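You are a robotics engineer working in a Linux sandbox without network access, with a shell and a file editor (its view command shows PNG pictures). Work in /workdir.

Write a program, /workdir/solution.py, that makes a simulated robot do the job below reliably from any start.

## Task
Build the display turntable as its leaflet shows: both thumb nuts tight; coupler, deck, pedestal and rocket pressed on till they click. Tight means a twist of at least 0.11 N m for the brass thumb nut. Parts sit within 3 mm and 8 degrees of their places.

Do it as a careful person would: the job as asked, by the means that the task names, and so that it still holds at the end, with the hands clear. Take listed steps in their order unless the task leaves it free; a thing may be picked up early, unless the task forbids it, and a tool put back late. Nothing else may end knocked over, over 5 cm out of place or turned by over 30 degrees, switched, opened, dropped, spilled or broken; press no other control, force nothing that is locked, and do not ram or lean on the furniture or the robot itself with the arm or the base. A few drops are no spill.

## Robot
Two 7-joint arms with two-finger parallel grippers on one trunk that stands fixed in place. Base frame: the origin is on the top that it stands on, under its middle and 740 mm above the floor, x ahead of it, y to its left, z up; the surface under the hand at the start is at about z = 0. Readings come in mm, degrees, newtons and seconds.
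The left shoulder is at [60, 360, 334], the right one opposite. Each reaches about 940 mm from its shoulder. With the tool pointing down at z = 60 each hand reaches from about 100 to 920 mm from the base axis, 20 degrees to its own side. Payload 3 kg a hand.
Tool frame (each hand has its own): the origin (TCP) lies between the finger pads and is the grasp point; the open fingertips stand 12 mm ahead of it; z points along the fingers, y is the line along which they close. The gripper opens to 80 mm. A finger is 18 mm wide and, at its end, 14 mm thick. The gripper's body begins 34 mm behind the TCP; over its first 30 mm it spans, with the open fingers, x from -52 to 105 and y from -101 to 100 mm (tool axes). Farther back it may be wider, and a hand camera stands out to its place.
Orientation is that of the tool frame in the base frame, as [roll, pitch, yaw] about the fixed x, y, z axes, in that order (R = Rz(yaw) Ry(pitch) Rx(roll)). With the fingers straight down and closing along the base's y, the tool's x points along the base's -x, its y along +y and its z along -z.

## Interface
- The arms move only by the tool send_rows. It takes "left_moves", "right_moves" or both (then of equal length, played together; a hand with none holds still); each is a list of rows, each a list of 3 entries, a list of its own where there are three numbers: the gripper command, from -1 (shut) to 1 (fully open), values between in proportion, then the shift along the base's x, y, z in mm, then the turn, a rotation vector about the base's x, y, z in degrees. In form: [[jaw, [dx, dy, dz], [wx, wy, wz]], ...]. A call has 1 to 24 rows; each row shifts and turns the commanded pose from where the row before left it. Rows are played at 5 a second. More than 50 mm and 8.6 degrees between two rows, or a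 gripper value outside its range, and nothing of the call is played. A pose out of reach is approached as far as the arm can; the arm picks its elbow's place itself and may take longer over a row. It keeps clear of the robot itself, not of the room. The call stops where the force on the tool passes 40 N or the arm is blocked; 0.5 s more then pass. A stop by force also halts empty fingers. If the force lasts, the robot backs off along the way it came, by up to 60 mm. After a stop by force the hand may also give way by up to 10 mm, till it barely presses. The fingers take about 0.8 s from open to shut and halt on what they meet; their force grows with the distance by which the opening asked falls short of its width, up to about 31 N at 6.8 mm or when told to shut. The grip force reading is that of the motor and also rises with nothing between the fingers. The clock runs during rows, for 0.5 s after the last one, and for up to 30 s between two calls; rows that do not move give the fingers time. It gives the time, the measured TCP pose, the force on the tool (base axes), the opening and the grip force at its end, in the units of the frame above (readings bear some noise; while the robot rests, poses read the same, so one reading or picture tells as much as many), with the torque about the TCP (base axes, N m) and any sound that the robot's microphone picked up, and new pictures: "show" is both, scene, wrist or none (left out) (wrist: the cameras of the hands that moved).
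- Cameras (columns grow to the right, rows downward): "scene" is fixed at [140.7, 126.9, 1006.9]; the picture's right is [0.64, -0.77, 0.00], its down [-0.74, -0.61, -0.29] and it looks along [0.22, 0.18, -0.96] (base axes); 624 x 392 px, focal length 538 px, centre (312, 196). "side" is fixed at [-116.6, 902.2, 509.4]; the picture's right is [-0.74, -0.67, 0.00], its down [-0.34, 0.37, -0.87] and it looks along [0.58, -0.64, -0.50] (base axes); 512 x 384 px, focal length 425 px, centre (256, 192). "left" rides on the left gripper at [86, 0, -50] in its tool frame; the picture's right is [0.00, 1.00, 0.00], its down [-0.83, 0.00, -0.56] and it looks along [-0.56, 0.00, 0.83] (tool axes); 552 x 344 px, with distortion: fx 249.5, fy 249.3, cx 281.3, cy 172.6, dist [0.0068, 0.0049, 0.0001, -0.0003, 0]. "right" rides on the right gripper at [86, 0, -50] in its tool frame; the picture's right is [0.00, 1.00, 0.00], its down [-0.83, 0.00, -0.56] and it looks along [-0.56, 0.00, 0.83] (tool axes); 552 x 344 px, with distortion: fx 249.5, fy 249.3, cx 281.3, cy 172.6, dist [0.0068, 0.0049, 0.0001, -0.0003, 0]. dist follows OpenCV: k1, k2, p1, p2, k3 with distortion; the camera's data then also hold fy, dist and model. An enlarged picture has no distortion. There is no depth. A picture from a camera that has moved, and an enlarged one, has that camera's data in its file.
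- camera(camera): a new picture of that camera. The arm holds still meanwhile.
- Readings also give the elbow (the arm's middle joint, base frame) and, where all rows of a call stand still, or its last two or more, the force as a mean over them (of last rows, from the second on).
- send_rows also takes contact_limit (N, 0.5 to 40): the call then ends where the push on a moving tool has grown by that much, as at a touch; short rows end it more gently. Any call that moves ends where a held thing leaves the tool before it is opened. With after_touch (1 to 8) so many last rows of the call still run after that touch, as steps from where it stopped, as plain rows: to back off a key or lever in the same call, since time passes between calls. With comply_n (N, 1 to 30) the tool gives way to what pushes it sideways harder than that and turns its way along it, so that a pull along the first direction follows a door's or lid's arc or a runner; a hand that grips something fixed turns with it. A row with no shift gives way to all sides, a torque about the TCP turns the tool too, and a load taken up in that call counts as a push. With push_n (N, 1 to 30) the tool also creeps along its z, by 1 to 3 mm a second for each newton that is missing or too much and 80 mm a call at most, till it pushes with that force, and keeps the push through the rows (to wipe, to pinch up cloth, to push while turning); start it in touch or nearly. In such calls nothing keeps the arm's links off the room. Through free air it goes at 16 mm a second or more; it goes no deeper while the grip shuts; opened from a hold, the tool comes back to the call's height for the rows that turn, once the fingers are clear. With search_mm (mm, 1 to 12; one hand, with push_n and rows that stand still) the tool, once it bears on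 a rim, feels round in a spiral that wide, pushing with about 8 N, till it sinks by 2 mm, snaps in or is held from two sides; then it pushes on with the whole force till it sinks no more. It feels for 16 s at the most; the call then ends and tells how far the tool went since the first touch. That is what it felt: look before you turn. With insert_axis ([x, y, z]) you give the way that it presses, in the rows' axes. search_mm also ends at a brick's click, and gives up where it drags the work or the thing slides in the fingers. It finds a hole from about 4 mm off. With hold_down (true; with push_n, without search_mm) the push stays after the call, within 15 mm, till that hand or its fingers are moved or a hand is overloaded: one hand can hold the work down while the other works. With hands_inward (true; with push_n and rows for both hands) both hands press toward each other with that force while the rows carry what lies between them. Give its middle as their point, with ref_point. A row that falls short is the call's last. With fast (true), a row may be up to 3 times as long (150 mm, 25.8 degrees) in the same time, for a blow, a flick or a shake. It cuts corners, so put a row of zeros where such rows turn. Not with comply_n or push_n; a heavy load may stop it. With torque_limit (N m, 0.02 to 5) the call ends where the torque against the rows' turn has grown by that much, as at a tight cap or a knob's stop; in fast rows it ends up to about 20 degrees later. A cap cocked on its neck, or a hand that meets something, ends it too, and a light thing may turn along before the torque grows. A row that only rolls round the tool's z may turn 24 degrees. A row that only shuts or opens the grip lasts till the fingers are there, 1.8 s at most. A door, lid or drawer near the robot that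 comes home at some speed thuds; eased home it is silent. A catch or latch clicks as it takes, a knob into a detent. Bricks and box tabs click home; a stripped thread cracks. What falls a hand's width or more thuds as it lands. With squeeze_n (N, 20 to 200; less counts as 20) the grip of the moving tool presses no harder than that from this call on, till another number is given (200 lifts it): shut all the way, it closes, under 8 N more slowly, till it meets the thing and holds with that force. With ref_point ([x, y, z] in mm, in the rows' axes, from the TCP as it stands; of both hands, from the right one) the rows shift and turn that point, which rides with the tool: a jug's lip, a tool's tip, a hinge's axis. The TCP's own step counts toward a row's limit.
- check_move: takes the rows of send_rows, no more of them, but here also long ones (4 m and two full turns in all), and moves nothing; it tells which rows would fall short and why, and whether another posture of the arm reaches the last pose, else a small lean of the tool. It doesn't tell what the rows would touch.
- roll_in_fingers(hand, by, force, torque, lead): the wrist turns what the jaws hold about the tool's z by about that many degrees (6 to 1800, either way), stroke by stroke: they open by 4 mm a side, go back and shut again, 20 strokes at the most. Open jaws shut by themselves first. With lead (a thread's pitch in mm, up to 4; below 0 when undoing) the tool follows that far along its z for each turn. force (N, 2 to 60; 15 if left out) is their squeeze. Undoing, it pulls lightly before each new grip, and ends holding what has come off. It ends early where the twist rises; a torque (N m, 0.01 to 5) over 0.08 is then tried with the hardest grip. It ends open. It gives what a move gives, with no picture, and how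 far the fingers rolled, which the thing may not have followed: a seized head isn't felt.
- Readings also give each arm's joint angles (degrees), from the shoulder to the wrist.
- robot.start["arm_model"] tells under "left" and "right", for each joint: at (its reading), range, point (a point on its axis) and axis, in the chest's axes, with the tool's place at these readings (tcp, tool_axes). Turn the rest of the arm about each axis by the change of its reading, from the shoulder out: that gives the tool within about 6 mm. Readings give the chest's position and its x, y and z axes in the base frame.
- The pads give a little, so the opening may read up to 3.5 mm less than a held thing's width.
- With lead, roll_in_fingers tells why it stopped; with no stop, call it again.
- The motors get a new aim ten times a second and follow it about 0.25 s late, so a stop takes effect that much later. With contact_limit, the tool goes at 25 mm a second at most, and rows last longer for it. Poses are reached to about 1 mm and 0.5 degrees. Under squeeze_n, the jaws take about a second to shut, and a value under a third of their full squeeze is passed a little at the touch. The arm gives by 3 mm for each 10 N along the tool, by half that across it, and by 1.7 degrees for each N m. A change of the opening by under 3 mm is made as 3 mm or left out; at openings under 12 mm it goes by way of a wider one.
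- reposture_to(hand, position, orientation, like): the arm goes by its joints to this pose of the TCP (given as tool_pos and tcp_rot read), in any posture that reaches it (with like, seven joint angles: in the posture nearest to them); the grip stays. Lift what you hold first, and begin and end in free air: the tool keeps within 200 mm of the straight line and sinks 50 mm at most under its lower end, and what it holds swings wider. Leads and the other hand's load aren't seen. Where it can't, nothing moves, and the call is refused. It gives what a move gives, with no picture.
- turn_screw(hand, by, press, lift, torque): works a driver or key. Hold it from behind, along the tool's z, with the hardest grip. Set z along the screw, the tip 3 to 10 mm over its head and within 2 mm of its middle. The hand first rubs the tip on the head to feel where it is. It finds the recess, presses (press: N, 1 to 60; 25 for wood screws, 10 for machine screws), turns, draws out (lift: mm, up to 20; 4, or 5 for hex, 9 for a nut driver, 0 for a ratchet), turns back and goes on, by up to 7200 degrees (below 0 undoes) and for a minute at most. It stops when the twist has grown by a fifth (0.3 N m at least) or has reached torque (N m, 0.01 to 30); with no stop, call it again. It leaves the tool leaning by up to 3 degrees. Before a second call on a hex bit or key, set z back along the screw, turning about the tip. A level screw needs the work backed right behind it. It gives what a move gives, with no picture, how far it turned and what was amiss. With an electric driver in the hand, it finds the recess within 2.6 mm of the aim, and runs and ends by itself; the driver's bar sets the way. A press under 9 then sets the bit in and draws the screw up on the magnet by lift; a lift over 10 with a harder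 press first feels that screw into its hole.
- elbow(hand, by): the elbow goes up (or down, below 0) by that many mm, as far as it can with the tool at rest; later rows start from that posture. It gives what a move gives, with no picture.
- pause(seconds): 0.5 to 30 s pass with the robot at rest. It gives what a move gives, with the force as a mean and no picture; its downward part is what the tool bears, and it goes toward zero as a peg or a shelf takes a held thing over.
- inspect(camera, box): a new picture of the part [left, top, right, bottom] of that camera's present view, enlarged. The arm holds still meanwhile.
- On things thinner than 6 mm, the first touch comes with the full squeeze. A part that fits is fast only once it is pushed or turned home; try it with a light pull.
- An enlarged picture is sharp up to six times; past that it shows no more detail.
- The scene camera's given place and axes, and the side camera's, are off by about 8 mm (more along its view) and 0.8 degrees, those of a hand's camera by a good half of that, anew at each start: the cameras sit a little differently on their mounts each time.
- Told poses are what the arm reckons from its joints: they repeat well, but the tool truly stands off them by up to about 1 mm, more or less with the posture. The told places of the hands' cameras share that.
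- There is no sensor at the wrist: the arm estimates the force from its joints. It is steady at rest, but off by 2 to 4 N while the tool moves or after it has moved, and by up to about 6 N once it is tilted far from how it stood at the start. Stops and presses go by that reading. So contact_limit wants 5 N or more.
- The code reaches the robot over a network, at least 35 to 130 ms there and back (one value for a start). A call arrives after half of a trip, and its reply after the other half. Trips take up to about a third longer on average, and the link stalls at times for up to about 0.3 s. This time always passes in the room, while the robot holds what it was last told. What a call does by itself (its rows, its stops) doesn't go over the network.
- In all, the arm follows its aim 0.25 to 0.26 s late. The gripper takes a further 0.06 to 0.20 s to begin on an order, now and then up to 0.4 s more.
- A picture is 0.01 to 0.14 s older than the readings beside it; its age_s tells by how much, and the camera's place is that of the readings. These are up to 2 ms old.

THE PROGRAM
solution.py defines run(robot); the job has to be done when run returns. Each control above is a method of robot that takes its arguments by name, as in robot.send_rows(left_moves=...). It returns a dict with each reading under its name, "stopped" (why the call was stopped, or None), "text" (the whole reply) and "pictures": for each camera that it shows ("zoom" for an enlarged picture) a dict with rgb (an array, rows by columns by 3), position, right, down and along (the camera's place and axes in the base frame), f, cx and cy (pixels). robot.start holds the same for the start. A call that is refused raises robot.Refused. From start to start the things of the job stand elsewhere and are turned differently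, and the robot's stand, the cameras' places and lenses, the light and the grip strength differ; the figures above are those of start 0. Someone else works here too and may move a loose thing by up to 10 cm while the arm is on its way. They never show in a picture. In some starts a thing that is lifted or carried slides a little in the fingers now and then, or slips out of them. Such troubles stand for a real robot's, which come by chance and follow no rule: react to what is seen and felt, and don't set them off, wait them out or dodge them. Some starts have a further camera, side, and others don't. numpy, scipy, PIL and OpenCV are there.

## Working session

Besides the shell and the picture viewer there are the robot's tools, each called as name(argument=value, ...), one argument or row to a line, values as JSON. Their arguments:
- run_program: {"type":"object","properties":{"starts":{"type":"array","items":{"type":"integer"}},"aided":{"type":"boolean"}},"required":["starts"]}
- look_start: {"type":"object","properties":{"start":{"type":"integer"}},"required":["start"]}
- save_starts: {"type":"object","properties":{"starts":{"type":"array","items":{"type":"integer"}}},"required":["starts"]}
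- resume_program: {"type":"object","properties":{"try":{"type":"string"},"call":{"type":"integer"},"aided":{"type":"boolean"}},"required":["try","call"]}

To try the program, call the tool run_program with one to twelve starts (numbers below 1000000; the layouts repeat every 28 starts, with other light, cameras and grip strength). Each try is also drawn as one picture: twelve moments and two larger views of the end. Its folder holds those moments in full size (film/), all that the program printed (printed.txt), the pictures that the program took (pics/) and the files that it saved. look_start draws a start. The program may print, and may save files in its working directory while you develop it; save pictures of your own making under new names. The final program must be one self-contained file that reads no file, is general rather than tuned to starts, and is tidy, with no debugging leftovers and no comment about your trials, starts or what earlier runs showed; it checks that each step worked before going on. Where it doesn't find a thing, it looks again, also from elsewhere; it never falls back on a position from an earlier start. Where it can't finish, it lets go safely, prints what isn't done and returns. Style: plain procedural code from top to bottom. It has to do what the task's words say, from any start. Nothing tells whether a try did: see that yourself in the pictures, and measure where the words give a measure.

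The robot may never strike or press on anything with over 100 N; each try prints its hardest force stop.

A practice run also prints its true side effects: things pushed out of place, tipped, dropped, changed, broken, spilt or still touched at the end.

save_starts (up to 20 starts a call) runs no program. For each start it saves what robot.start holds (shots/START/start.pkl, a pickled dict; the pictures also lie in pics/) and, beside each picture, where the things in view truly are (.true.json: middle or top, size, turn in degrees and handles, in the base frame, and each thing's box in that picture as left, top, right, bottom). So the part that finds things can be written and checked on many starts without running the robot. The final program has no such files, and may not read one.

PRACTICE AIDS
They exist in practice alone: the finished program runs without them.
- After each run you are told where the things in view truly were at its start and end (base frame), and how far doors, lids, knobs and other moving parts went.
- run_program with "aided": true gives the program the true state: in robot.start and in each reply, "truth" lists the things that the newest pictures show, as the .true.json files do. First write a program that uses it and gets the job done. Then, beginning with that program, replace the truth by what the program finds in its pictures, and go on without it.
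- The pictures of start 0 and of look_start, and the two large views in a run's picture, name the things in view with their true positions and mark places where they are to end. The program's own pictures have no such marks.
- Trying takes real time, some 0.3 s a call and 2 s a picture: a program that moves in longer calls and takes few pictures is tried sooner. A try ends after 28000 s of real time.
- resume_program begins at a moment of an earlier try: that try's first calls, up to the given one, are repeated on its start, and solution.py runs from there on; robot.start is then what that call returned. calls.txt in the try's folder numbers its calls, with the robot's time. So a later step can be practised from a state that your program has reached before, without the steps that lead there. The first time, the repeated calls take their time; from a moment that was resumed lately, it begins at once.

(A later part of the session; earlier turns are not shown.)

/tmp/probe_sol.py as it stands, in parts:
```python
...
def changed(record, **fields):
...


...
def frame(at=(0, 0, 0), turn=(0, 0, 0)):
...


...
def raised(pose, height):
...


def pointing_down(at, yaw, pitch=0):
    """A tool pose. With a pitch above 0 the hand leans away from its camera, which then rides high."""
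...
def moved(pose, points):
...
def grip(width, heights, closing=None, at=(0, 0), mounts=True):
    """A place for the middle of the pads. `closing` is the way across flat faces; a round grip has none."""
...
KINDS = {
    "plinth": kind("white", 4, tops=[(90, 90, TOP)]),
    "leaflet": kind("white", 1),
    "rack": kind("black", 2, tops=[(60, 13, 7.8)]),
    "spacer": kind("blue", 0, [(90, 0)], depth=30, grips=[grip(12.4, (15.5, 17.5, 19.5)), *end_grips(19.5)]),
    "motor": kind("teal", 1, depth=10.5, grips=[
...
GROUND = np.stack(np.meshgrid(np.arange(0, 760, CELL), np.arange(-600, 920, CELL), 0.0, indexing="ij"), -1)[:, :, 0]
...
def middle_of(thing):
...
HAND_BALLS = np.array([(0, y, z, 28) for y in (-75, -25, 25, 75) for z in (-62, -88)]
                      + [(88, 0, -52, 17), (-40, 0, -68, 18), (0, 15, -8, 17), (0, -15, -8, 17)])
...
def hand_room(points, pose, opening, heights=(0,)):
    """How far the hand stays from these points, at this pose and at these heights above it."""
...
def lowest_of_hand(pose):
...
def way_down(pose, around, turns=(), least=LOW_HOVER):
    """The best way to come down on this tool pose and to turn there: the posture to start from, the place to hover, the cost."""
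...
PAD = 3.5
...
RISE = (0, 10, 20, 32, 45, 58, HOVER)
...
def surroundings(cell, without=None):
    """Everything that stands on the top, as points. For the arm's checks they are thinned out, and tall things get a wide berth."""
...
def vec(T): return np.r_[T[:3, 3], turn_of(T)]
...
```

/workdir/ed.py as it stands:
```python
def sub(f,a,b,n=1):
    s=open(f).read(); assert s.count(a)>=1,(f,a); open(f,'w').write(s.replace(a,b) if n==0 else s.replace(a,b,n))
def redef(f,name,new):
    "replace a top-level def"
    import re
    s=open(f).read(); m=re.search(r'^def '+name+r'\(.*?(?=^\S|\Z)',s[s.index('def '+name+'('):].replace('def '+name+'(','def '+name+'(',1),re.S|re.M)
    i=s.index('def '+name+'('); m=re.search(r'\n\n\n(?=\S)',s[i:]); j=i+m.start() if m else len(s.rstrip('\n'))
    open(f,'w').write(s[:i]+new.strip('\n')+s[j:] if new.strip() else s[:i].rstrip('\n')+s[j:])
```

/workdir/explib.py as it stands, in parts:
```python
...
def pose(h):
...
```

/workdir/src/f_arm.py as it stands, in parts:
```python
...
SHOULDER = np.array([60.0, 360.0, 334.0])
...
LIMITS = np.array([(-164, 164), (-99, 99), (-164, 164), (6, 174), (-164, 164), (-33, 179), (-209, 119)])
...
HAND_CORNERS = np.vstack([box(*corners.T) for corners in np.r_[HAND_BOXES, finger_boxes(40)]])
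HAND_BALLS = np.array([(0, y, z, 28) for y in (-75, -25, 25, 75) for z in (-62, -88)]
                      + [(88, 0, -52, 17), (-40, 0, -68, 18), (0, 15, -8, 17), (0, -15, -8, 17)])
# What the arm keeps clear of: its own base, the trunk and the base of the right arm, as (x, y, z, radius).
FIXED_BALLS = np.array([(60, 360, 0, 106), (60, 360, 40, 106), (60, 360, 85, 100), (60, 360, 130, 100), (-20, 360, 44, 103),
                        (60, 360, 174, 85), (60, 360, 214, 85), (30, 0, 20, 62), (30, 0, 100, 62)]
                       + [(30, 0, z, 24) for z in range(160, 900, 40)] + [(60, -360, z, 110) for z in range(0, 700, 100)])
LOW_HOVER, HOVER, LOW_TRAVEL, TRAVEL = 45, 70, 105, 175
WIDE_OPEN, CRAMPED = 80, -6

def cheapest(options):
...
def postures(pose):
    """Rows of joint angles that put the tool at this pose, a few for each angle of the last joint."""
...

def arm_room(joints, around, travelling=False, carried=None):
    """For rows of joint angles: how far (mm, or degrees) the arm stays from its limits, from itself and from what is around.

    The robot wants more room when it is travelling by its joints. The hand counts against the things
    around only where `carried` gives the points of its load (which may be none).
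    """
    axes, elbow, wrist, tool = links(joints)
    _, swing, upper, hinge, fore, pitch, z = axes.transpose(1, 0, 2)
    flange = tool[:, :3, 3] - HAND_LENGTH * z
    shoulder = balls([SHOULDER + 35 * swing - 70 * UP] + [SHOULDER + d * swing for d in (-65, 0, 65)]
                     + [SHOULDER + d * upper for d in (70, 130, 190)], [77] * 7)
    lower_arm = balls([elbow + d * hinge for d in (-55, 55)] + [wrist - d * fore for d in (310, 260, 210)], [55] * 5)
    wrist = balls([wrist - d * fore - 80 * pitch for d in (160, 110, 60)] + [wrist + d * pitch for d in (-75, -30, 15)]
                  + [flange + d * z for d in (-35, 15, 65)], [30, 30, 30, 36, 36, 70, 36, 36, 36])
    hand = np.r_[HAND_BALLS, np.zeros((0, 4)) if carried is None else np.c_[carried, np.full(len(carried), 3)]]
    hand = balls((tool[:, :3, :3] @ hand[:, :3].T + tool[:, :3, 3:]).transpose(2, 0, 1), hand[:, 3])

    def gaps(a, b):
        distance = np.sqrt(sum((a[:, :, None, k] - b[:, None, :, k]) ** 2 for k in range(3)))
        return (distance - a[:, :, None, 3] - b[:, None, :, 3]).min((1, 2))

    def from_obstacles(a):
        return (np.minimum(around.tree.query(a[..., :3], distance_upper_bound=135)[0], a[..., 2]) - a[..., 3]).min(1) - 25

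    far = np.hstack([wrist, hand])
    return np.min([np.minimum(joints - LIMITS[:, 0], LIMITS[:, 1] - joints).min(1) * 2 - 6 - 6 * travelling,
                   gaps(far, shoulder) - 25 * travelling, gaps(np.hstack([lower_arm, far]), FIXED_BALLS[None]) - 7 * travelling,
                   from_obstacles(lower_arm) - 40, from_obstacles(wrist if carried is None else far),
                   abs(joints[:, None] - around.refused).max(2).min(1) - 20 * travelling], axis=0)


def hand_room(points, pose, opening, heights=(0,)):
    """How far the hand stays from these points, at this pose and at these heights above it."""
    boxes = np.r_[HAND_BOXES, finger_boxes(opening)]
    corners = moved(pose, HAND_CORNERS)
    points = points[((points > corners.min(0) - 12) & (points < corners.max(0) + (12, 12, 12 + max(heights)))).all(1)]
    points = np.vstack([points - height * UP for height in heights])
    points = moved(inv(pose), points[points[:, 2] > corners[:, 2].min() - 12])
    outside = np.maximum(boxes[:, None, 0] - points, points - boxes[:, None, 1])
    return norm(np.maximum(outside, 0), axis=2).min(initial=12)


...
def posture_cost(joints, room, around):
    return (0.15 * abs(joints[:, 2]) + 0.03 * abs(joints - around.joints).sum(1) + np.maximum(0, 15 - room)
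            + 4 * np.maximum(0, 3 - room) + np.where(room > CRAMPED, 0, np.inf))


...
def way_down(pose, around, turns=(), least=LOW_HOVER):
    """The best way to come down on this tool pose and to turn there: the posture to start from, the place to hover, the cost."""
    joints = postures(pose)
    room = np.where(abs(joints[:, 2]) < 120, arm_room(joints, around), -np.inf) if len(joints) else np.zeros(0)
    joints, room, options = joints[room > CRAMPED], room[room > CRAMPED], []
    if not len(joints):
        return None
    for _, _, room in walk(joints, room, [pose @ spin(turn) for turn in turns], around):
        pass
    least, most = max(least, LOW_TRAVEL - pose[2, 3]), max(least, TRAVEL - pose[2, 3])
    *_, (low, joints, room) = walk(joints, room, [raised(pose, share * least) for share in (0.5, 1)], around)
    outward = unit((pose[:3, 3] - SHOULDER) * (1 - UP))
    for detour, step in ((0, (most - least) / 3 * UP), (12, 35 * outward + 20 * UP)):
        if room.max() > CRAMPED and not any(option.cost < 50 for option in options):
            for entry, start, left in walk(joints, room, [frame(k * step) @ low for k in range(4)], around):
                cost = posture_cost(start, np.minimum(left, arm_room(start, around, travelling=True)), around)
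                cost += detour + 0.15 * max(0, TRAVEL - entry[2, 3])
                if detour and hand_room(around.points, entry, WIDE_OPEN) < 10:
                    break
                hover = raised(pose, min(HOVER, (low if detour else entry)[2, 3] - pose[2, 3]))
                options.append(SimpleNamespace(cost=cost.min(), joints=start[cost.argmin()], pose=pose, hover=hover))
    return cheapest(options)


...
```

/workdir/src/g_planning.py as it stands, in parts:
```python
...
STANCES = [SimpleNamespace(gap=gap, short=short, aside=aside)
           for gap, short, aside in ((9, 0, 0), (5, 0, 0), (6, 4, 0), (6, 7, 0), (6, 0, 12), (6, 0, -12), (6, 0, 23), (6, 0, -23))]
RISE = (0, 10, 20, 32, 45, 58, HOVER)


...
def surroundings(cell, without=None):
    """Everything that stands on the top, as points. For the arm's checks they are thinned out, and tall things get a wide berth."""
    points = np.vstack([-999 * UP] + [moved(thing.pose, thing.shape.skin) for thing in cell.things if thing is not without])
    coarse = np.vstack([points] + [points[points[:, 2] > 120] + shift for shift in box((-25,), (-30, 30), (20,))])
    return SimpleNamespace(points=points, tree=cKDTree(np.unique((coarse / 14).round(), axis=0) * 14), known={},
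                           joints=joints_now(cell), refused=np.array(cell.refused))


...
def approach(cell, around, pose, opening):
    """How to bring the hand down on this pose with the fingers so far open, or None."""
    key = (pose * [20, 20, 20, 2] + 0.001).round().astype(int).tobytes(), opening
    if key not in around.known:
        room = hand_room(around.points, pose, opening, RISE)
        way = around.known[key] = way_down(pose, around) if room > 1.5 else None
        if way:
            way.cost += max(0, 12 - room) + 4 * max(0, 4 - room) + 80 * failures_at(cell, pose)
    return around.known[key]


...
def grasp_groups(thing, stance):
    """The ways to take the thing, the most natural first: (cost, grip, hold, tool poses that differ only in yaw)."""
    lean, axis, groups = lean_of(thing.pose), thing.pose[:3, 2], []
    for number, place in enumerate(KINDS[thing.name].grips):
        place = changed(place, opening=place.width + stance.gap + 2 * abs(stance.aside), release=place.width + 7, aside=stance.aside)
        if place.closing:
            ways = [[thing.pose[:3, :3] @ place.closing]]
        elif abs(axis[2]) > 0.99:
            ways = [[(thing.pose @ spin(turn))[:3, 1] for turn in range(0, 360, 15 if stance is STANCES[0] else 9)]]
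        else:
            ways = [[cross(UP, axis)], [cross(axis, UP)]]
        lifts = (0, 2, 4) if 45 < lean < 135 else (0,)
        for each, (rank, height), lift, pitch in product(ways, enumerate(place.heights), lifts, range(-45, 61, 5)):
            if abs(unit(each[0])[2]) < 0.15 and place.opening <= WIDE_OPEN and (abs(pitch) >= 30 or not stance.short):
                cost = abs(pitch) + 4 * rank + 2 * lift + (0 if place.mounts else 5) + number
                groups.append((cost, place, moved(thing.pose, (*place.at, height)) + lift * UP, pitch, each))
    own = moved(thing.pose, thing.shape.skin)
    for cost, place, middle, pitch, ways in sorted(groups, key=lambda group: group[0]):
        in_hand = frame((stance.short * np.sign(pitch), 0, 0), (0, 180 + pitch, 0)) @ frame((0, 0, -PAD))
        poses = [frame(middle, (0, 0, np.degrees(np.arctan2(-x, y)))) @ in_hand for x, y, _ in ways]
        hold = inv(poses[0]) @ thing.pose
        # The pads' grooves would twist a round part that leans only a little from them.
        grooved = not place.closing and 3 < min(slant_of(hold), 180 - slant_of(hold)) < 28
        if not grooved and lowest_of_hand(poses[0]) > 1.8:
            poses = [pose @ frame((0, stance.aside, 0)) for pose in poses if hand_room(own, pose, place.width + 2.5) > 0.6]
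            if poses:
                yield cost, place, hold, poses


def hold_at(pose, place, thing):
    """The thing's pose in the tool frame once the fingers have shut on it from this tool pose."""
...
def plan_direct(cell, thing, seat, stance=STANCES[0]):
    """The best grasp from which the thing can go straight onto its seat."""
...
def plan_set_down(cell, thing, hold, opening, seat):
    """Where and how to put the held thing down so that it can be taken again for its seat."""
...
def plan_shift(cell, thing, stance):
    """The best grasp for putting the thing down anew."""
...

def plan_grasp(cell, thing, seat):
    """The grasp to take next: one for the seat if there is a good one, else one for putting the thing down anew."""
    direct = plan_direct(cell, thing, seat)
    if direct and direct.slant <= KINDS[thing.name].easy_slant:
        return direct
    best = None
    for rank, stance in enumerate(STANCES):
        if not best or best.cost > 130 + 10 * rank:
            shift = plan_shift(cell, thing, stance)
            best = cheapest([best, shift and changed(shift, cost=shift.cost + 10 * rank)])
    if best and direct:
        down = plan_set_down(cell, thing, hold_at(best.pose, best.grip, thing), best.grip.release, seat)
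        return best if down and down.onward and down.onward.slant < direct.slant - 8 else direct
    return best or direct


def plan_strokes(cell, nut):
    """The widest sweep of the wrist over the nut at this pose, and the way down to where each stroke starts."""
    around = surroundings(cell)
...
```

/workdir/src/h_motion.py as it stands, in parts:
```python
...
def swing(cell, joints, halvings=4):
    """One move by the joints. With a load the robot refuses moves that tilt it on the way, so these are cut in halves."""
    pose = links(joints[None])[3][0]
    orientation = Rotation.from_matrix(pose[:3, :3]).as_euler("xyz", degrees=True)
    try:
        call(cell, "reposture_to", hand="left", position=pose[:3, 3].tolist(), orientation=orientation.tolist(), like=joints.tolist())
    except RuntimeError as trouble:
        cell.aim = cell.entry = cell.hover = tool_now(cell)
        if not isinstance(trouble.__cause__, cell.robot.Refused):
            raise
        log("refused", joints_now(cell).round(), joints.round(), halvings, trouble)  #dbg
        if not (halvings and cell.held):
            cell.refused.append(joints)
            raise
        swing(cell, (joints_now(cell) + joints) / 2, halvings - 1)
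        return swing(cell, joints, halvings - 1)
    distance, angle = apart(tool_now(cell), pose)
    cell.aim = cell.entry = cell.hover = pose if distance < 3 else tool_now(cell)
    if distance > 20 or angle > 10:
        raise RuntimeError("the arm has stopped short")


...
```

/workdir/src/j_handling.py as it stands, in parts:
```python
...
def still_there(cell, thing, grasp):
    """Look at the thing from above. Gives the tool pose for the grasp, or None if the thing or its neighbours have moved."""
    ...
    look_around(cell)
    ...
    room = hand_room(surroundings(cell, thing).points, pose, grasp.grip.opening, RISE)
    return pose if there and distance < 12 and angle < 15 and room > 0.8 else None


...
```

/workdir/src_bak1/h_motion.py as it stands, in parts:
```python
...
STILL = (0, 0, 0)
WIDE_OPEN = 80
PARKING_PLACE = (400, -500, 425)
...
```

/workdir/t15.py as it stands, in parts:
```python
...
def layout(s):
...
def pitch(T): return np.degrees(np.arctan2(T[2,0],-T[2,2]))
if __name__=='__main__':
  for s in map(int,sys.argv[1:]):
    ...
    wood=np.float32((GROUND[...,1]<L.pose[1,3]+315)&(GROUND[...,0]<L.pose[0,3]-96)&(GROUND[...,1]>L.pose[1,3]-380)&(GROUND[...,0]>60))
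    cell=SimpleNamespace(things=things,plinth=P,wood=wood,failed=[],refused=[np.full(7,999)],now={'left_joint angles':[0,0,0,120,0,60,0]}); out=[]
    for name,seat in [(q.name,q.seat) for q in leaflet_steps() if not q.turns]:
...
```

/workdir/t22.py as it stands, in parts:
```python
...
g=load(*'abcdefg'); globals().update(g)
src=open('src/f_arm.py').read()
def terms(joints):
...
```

```bash
cd /workdir; export OMP_NUM_THREADS=1 OPENBLAS_NUM_THREADS=1; cat > /tmp/e.py <<'E'
import sys; sys.path.insert(0,'/workdir')
from ed import *
f='src/f_arm.py'
sub(f,'''HAND_BALLS = np.array([(0, y, z, 28) for y in (-75, -25, 25, 75) for z in (-62, -88)]
                      + [(88, 0, -52, 17), (-40, 0, -68, 18), (0, 15, -8, 17), (0, -15, -8, 17)])''',
'''HAND_BALLS = np.array([(0, y * share, z, radius) for y, z, radius in ((73, -53, 23), (58, -97, 33)) for share in (-1, -0.33, 0.33, 1)]
                      + [(93, 0, -59, 12), (-40, 0, -68, 18), (0, 15, -8, 17), (0, -15, -8, 17)])''')
sub(f,'''[(60, 360, 0, 106), (60, 360, 40, 106), (60, 360, 85, 100), (60, 360, 130, 100), (-20, 360, 44, 103),
                        (60, 360, 174, 85), (60, 360, 214, 85), (30, 0, 20, 62), (30, 0, 100, 62)]''',
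'''[(65, 354, 0, 106), (65, 354, 40, 108), (65, 354, 85, 103), (65, 354, 119, 104), (-20, 360, 44, 103),
                        (60, 360, 174, 84), (60, 360, 214, 85), (30, 0, 20, 62), (30, 0, 100, 62)]''')
sub(f,"WIDE_OPEN, CRAMPED = 80, -6","WIDE_OPEN = 80")
sub(f,"[SHOULDER + d * swing for d in (-65, 0, 65)]","[SHOULDER + d * swing for d in (-68, 0, 68)]")
sub(f,"[77] * 7)","[72] + [75] * 6)")
sub(f,"for d in (-35, 15, 65)], [30, 30, 30, 36, 36, 70, 36, 36, 36])","for d in (-19, 15, 65)], [30, 45, 40, 36, 36, 64, 53, 36, 36])")
sub(f,'''        return (np.minimum(around.tree.query(a[..., :3], distance_upper_bound=135)[0], a[..., 2]) - a[..., 3]).min(1) - 25
''','''        return (np.minimum(around.tree.query(a[..., :3], distance_upper_bound=135)[0], a[..., 2]) - a[..., 3]).min(1) - 22
''')
sub(f,'''    return np.min([np.minimum(joints - LIMITS[:, 0], LIMITS[:, 1] - joints).min(1) * 2 - 6 - 6 * travelling,
                   gaps(far, shoulder) - 25 * travelling, gaps(np.hstack([lower_arm, far]), FIXED_BALLS[None]) - 7 * travelling,
                   from_obstacles(lower_arm) - 40, from_obstacles(wrist if carried is None else far),
''','''    whole = np.hstack([lower_arm, far])
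    return np.min([np.minimum(joints - LIMITS[:, 0], LIMITS[:, 1] - joints).min(1) * 2 - 8 * travelling,
                   gaps(far, shoulder) - 20 * travelling, gaps(wrist[:, 1:2], shoulder[:, [1, 3]]) - 23,
                   gaps(whole, FIXED_BALLS[None]) - 5 * travelling, around.wall - (whole[..., 0] + whole[..., 3]).max(1) - 25,
                   from_obstacles(lower_arm) - 40, from_obstacles(wrist if carried is None else far),
''')
sub(f,'''            + 4 * np.maximum(0, 3 - room) + np.where(room > CRAMPED, 0, np.inf))''','''            + 12 * np.maximum(0, 5 - room) + np.where(room > 0, 0, np.inf))''')
sub(f,"room > CRAMPED","room > 0",0)
sub(f,"room.max() > CRAMPED","room.max() > 0")
f='src/g_planning.py'
sub(f,'''    return SimpleNamespace(points=points, tree=cKDTree(np.unique((coarse / 14).round(), axis=0) * 14), known={},
''','''    wall = min((thing.pose[0, 3] + 100 for thing in cell.things if thing.name == "leaflet"), default=NEAREST_WALL)
    return SimpleNamespace(points=points, tree=cKDTree(np.unique((coarse / 14).round(), axis=0) * 14), wall=wall, known={},
''')
sub(f,"RISE = (0, 10, 20, 32, 45, 58, HOVER)","RISE = (0, 10, 20, 32, 45, 58, HOVER)\nNEAREST_WALL = 680  # the arm keeps within this till it has seen the leaflet, which leans against the wall")
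sub(f,"lifts = (0, 2, 4) if","lifts = (0, 2, 4, 5.5, 7) if")
sub(f,"80 * failures_at","120 * failures_at",0)
redef(f,'plan_grasp','''
def plan_grasp(cell, thing, seat):
    """The grasp to take next: one for the seat if there is a good one, else one for putting the thing down anew."""
    direct = plan_direct(cell, thing, seat)
    if direct and direct.slant <= KINDS[thing.name].easy_slant and direct.cost < 150:
        return direct
    best = None
    for rank, stance in enumerate(STANCES):
        if not best or best.cost > 130 + 10 * rank:
            shift = plan_shift(cell, thing, stance)
            best = cheapest([best, shift and changed(shift, cost=shift.cost + 10 * rank)])
    if best and direct:
        down = plan_set_down(cell, thing, hold_at(best.pose, best.grip, thing), best.grip.release, seat)
        onward = down and down.onward
        straighter = onward and direct.slant > max(onward.slant + 8, KINDS[thing.name].easy_slant)
        return best if straighter or onward and best.cost + onward.cost < direct.cost else direct
    return best or direct
''')
f='src/h_motion.py'
sub(f,'''    if distance > 20 or angle > 10:
''','''    if distance > 20 or angle > 10:
        cell.refused.append(joints)
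''')
E
python /tmp/e.py; (python t15.py 1 2 3 8 > /tmp/o1 2>&1 &  python t15.py 9 15 22 23 > /tmp/o2 2>&1; wait); cat /tmp/o1 /tmp/o2
```

```text
1 118s r286 spa:32 spa:78p50(S p50 l0):44>f40 mot:83f>f46 nut<6,0>:148p50(S p50 l0):53[96 c90] nut:44>f41[96 c105f] pos:51f pos:25 pos:63>f38 pos<6,0>:97p45(S p45 l0):65p-10>f27>p-10 cou:49 dec:93 ped:40p30(S p30 l0):56 roc:103p40>p-62
2 102s r224 spa:54>f39 spa:105p30>p30 mot:86p-10f>f27>p-10 nut:52>f41[96 c104f] nut:114>f87[NOSWEEP] pos:45>f41 pos:57p10>f27>p10 pos:90p-10>f41>p-10 pos:23p-5(S p-5 l0):17p5(S p5 l0):130p15>f96>p15 cou:75p55(S p55 l0):49>f45 dec:99f>f48 ped:68>f60 roc:93p35>p-60
3 68s r296 spa:75f spa:52>f40 mot:68p45(S p45 l0):49 nut:28[96 c86] nut:47>f42[96 c104f] pos:50 pos:25 pos:107p40(S p40 l0):46>f40 pos:81>f52 cou:76f dec:54 ped:52 roc<30,12>:90p-15(S p-15 l102):104p45>p-57
8 53s r325 spa:17 spa:34 mot:64p5f>p5 nut:11[96 c73] nut:76[96 c93] pos:45p5>p5 pos:25 pos:59>f41 pos<52,23>:175p50(S p50 l0):41 cou:60f dec:32 ped:37 roc:19p5(S p5 l102):8(S p-0 l102):121p45>p-57
9 105s r238 spa:44>f40 spa:96p35>p35 mot:80f>f44 nut:46>f41[120 c104f] nut:48p35(S p35 l0):107>f82[96 c146f] pos:81p55(S p55 l0):67>f41 pos:59p-15>p-15 pos:119p20>p20 pos:109p10f>f48>p10 cou:80>f46 dec:58p40(S p40 l0):95f>f61 ped:91>f73 roc:109p35>p-60
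15 104s r302 spa:45>f40 spa:22 mot:75p5f>p5 nut:NOGRASP@159,265[96 c102f] nut:27[96 c81] pos:46>f42 pos:48>f40 pos:37p5>p5 pos:47 cou:74p55(S p55 l0):43 dec:46 ped:46p30(S p30 l0):52 roc:8(S p-0 l102):102p40>p-62
22 47s r326 spa<5,0>:38(S p-0 l0):12 spa:68f mot:57f nut:14[96 c72] nut:36[96 c93] pos:NOGRASP@160,313 pos:22 pos:69p-10>f28>p-10 pos:36 cou:27 dec:55 ped:38 roc:116p45f>p-57
23 81s r338 spa:11 spa:35 mot:65p5f>p5 nut:10[120 c70] nut:92p35(S p35 l0):50[120 c90] pos:17 pos:71p50(S p50 l0):17 pos:57p10>p10 pos:28 cou:52f dec:24 ped:31 roc:NOGRASP@448,75
```

```bash
cd /workdir; export OMP_NUM_THREADS=1 OPENBLAS_NUM_THREADS=1; cat > t26.py <<'E'
from t15 import *
import re
src=open('src/f_arm.py').read(); i=src.index('def arm_room'); j=src.index('def hand_room')
exec(src[i:j].replace('def arm_room','def arm_terms').replace('return np.min([np.minimum(joints','return np.array([np.minimum(joints').replace('], axis=0)','])'),globals())
NAMES='limit shoulder bar fixed wall lower obst refused'.split()
def mkcell(s):
    things,P=layout(s); L=[t for t in things if t.name=='leaflet'][0]
    wood=np.float32((GROUND[...,1]<L.pose[1,3]+315)&(GROUND[...,0]<L.pose[0,3]-96)&(GROUND[...,1]>L.pose[1,3]-380)&(GROUND[...,0]>60))
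    return SimpleNamespace(things=things,plinth=P,wood=wood,failed=[],refused=[np.full(7,999)],now={'left_joint angles':[0,0,0,120,0,60,0]})
def best(pose,around,trav=False):
    Q=postures(pose)
    if not len(Q): return 'none'
    T=arm_terms(Q,around,trav); k=T.min(0).argmax(); return f"{T[:,k].min():.0f}{NAMES[T[:,k].argmin()][:3]} {Q[k,2:6].round().astype(int).tolist()}"
def near(cell,name,at): return min((t for t in cell.things if t.name==name),key=lambda t:norm(middle_of(t)[:2]-at))
if __name__=='__main__':
    cell=mkcell(2); A=surroundings(cell)
    for yaw in range(0,360,30): print(yaw,*[best(pointing_down((247,304,z),yaw),A,t) for z,t in ((64,0),(109,0),(109,1))],sep=' | ')
    for s,name,at in ((15,'nut',(159,265)),(22,'post',(160,313)),(23,'rocket',(448,75))):
        cell=mkcell(s); t=near(cell,name,at); print(s,name,vec(t.pose),[(o.name,middle_of(o).round(),round(cKDTree(moved(o.pose,o.shape.skin)).query(moved(t.pose,t.shape.skin))[0].min())) for o in cell.things if o is not t and cKDTree(moved(o.pose,o.shape.skin)).query(moved(t.pose,t.shape.skin))[0].min()<70])
E
python t26.py
```

```text
0 | -14fix [-109, 170, 117, -13] | -3fix [104, 165, 142, -23] | -20sho [77, 162, -164, -20]
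30 | 19fix [-31, 162, -154, -11] | -0sho [77, 162, -162, -20] | -20sho [77, 162, -162, -20]
60 | -7fix [-103, 172, 109, -14] | 0sho [-103, 162, -164, -20] | -20sho [-103, 162, -164, -20]
90 | -7fix [21, 161, 162, -11] | -0sho [77, 162, -162, -20] | -20sho [77, 162, -162, -20]
120 | 20fix [33, 163, 152, -11] | 0sho [-103, 162, -164, -20] | -20sho [-103, 162, -164, -20]
150 | 22lim [-34, 163, -151, -11] | -0sho [77, 162, -162, -20] | -20sho [77, 162, -162, -20]
180 | 23lim [-33, 163, -152, -11] | 0sho [77, 162, -164, -20] | -20sho [77, 162, -164, -20]
210 | 19fix [38, 163, 147, -11] | -0sho [-103, 162, -162, -20] | -20sho [-103, 162, -162, -20]
240 | -7fix [-22, 161, -161, -11] | 0sho [-103, 162, -164, -20] | -20sho [-103, 162, -164, -20]
270 | -7fix [-34, 163, -151, -11] | -0sho [-103, 162, -162, -20] | -20sho [-103, 162, -162, -20]
300 | 20fix [33, 163, 152, -11] | 0sho [77, 162, -164, -20] | -20sho [77, 162, -164, -20]
330 | -14fix [-45, 164, -142, -11] | -3fix [-104, 166, -140, -23] | -20sho [-77, 162, 162, -20]
15 nut [159. 265.   0.   0.   0. 116.] [('plinth', array([232., 112.,  28.]), 60), ('motor', array([259., 265.,  17.]), 56), ('coupler', array([193., 364.,  13.]), 58)]
22 post [160. 313.   0.   0.   0. 178.] []
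23 rocket [447.98  74.88  24.15 -41.55  95.56  33.65] [('plinth', array([340., 170.,  28.]), 2), ('post', array([498., 201.,  21.]), 53), ('leaflet', array([632., 170., 132.]), 32)]
```

```bash
cd /workdir; export OMP_NUM_THREADS=1 OPENBLAS_NUM_THREADS=1; cat > t27.py <<'E'
from t26 import *
def brute(s,name,at,before,heights,closings,opening,shorts=(0,4,7)):
    cell=mkcell(s); t=near(cell,name,at); cell.things=[o for o in cell.things if o.name not in before]; A=surroundings(cell,t); R=[]
    for h,short,p,yaw in product(heights,shorts,range(-25,76,5),closings(t)):
        if short and abs(p)<30: continue
        pose=frame(moved(t.pose,(0,0,h)),(0,0,yaw))@frame((short*np.sign(p),0,0),(0,180+p,0))@frame((0,0,-PAD))
        if lowest_of_hand(pose)<1.8: continue
        H=moved(pose,HAND_BALLS[:,:3]); g=(norm(H[:,None]-FIXED_BALLS[:,:3],axis=2)-HAND_BALLS[:,3:]-FIXED_BALLS[:,3]).min()
        if g<-2: continue
        hr=hand_room(A.points,pose,opening,RISE)
        if hr<1.5: continue
        R.append((g,h,short,p,yaw,hr,pose))
    R.sort(key=lambda r:-r[0]); print(s,name,len(R))
    for r in R[:40:4]:
        w=way_down(r[-1],A); print('  ',np.round(r[:-1]),best(r[-1],A),'|',best(raised(r[-1],25),A),'|',best(raised(r[-1],45),A),'|',best(raised(r[-1],85),A),w and round(w.cost))
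if __name__=='__main__':
  brute(15,'nut',(159,265),('spacer','motor'),(12.5,15.5,17),lambda t:range(0,360,6),24)
  brute(22,'post',(160,313),('spacer','motor','nut'),(21,26,30,33),lambda t:[178+90*k for k in range(4)],26)
  brute(1,'nut',(129,459),('spacer','motor'),(12.5,15.5,17),lambda t:range(0,360,6),24)
E
python t27.py
```

```text
15 nut 6
   [  4.  17.   0. -25. 162.   4.] 4fix [53, 158, 124, -31] | 2fix [151, 156, -144, -28] | 4fix [157, 156, -154, -30] | none None
   [ -1.  17.   0. -25. 174.   3.] -1fix [-4, 153, -156, -21] | 1fix [-24, 158, -143, -27] | -0fix [-8, 157, -159, -28] | none None
22 post 0
1 nut 18
   [ 3. 17.  7. 50. 96. 12.] 3fix [13, 168, 16, 43] | 4fix [-65, 165, 59, 77] | 7fix [-73, 165, 68, 101] | 8fix [-83, 166, 62, 108] 63
   [  2.  16.   7.  50. 102.  12.] 2fix [46, 168, -26, 44] | 1fix [-66, 166, 63, 80] | 4fix [-71, 164, 77, 123] | 6fix [-86, 169, 58, 97] 83
   [ 1. 17.  4. 50. 90.  4.] 1fix [47, 167, -31, 48] | 3fix [-4, 170, 20, 50] | 6fix [-61, 170, 31, 58] | 7fix [100, 165, 65, 120] 85
   [ -0.  16.   4.  50. 102.  12.] -0fix [-12, 168, 36, 47] | -1fix [-53, 169, 47, 60] | 2fix [-73, 166, 72, 108] | 3fix [-82, 167, 65, 114] None
   [-2. 17.  0. 50. 96.  8.] -2fix [-54, 164, 61, 69] | -3fix [-63, 167, 55, 70] | 1fix [-74, 168, 59, 83] | 1fix [-81, 167, 66, 118] None
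```

```bash
cd /workdir && ls && wc -l src/*.py && cat build.sh
```

```text
__pycache__
build.sh
crops.py
dev.py
e1.py
e10.py
e11.py
e12.py
e13.py
e14.py
e15.py
e16.py
e17.py
e2.py
e3.py
e4.py
e5.py
e6.py
e7.py
e8.py
e9.py
ed.py
explib.py
fix009.pkl
fix031.pkl
ik.py
kin.py
kin2.py
lg.sh
lint.py
mkx.sh
models.py
mont.py
o1.txt
o2.txt
parts.py
pics
probe1.py
runs
shapefit.py
shot.sh
shots
sl.sh
solution.py
src
src_bak1
src_bak2
src_bak3
st.sh
start0
summ.py
t1.py
t10.py
t11.py
t12.py
t13.py
t14.py
t15.py
t16.py
t17.py
t18.py
t19.py
t2.py
t20.py
t21.py
t22.py
t23.py
t24.py
t25.py
t26.py
t27.py
t3.py
t4.py
t5.py
t6.py
t7.py
t8.py
t9.py
v
vcore.py
xl.py
   69 src/a_geometry.py
  126 src/b_shapes.py
   94 src/c_vision.py
   57 src/d_parts.py
  223 src/e_search.py
  198 src/f_arm.py
  193 src/g_planning.py
  128 src/h_motion.py
  258 src/i_looking.py
  278 src/j_handling.py
   35 src/y_debug.py
 1659 total
#!/bin/bash
# ./build.sh -> solution.py with logging; ./build.sh final -> the tidy one
if [ "$1" = final ]; then cat src/[a-x]_*.py | grep -v '#dbg$' > solution.py; else cat src/[a-y]_*.py > solution.py; fi
python -m py_compile solution.py && wc -l solution.py
```

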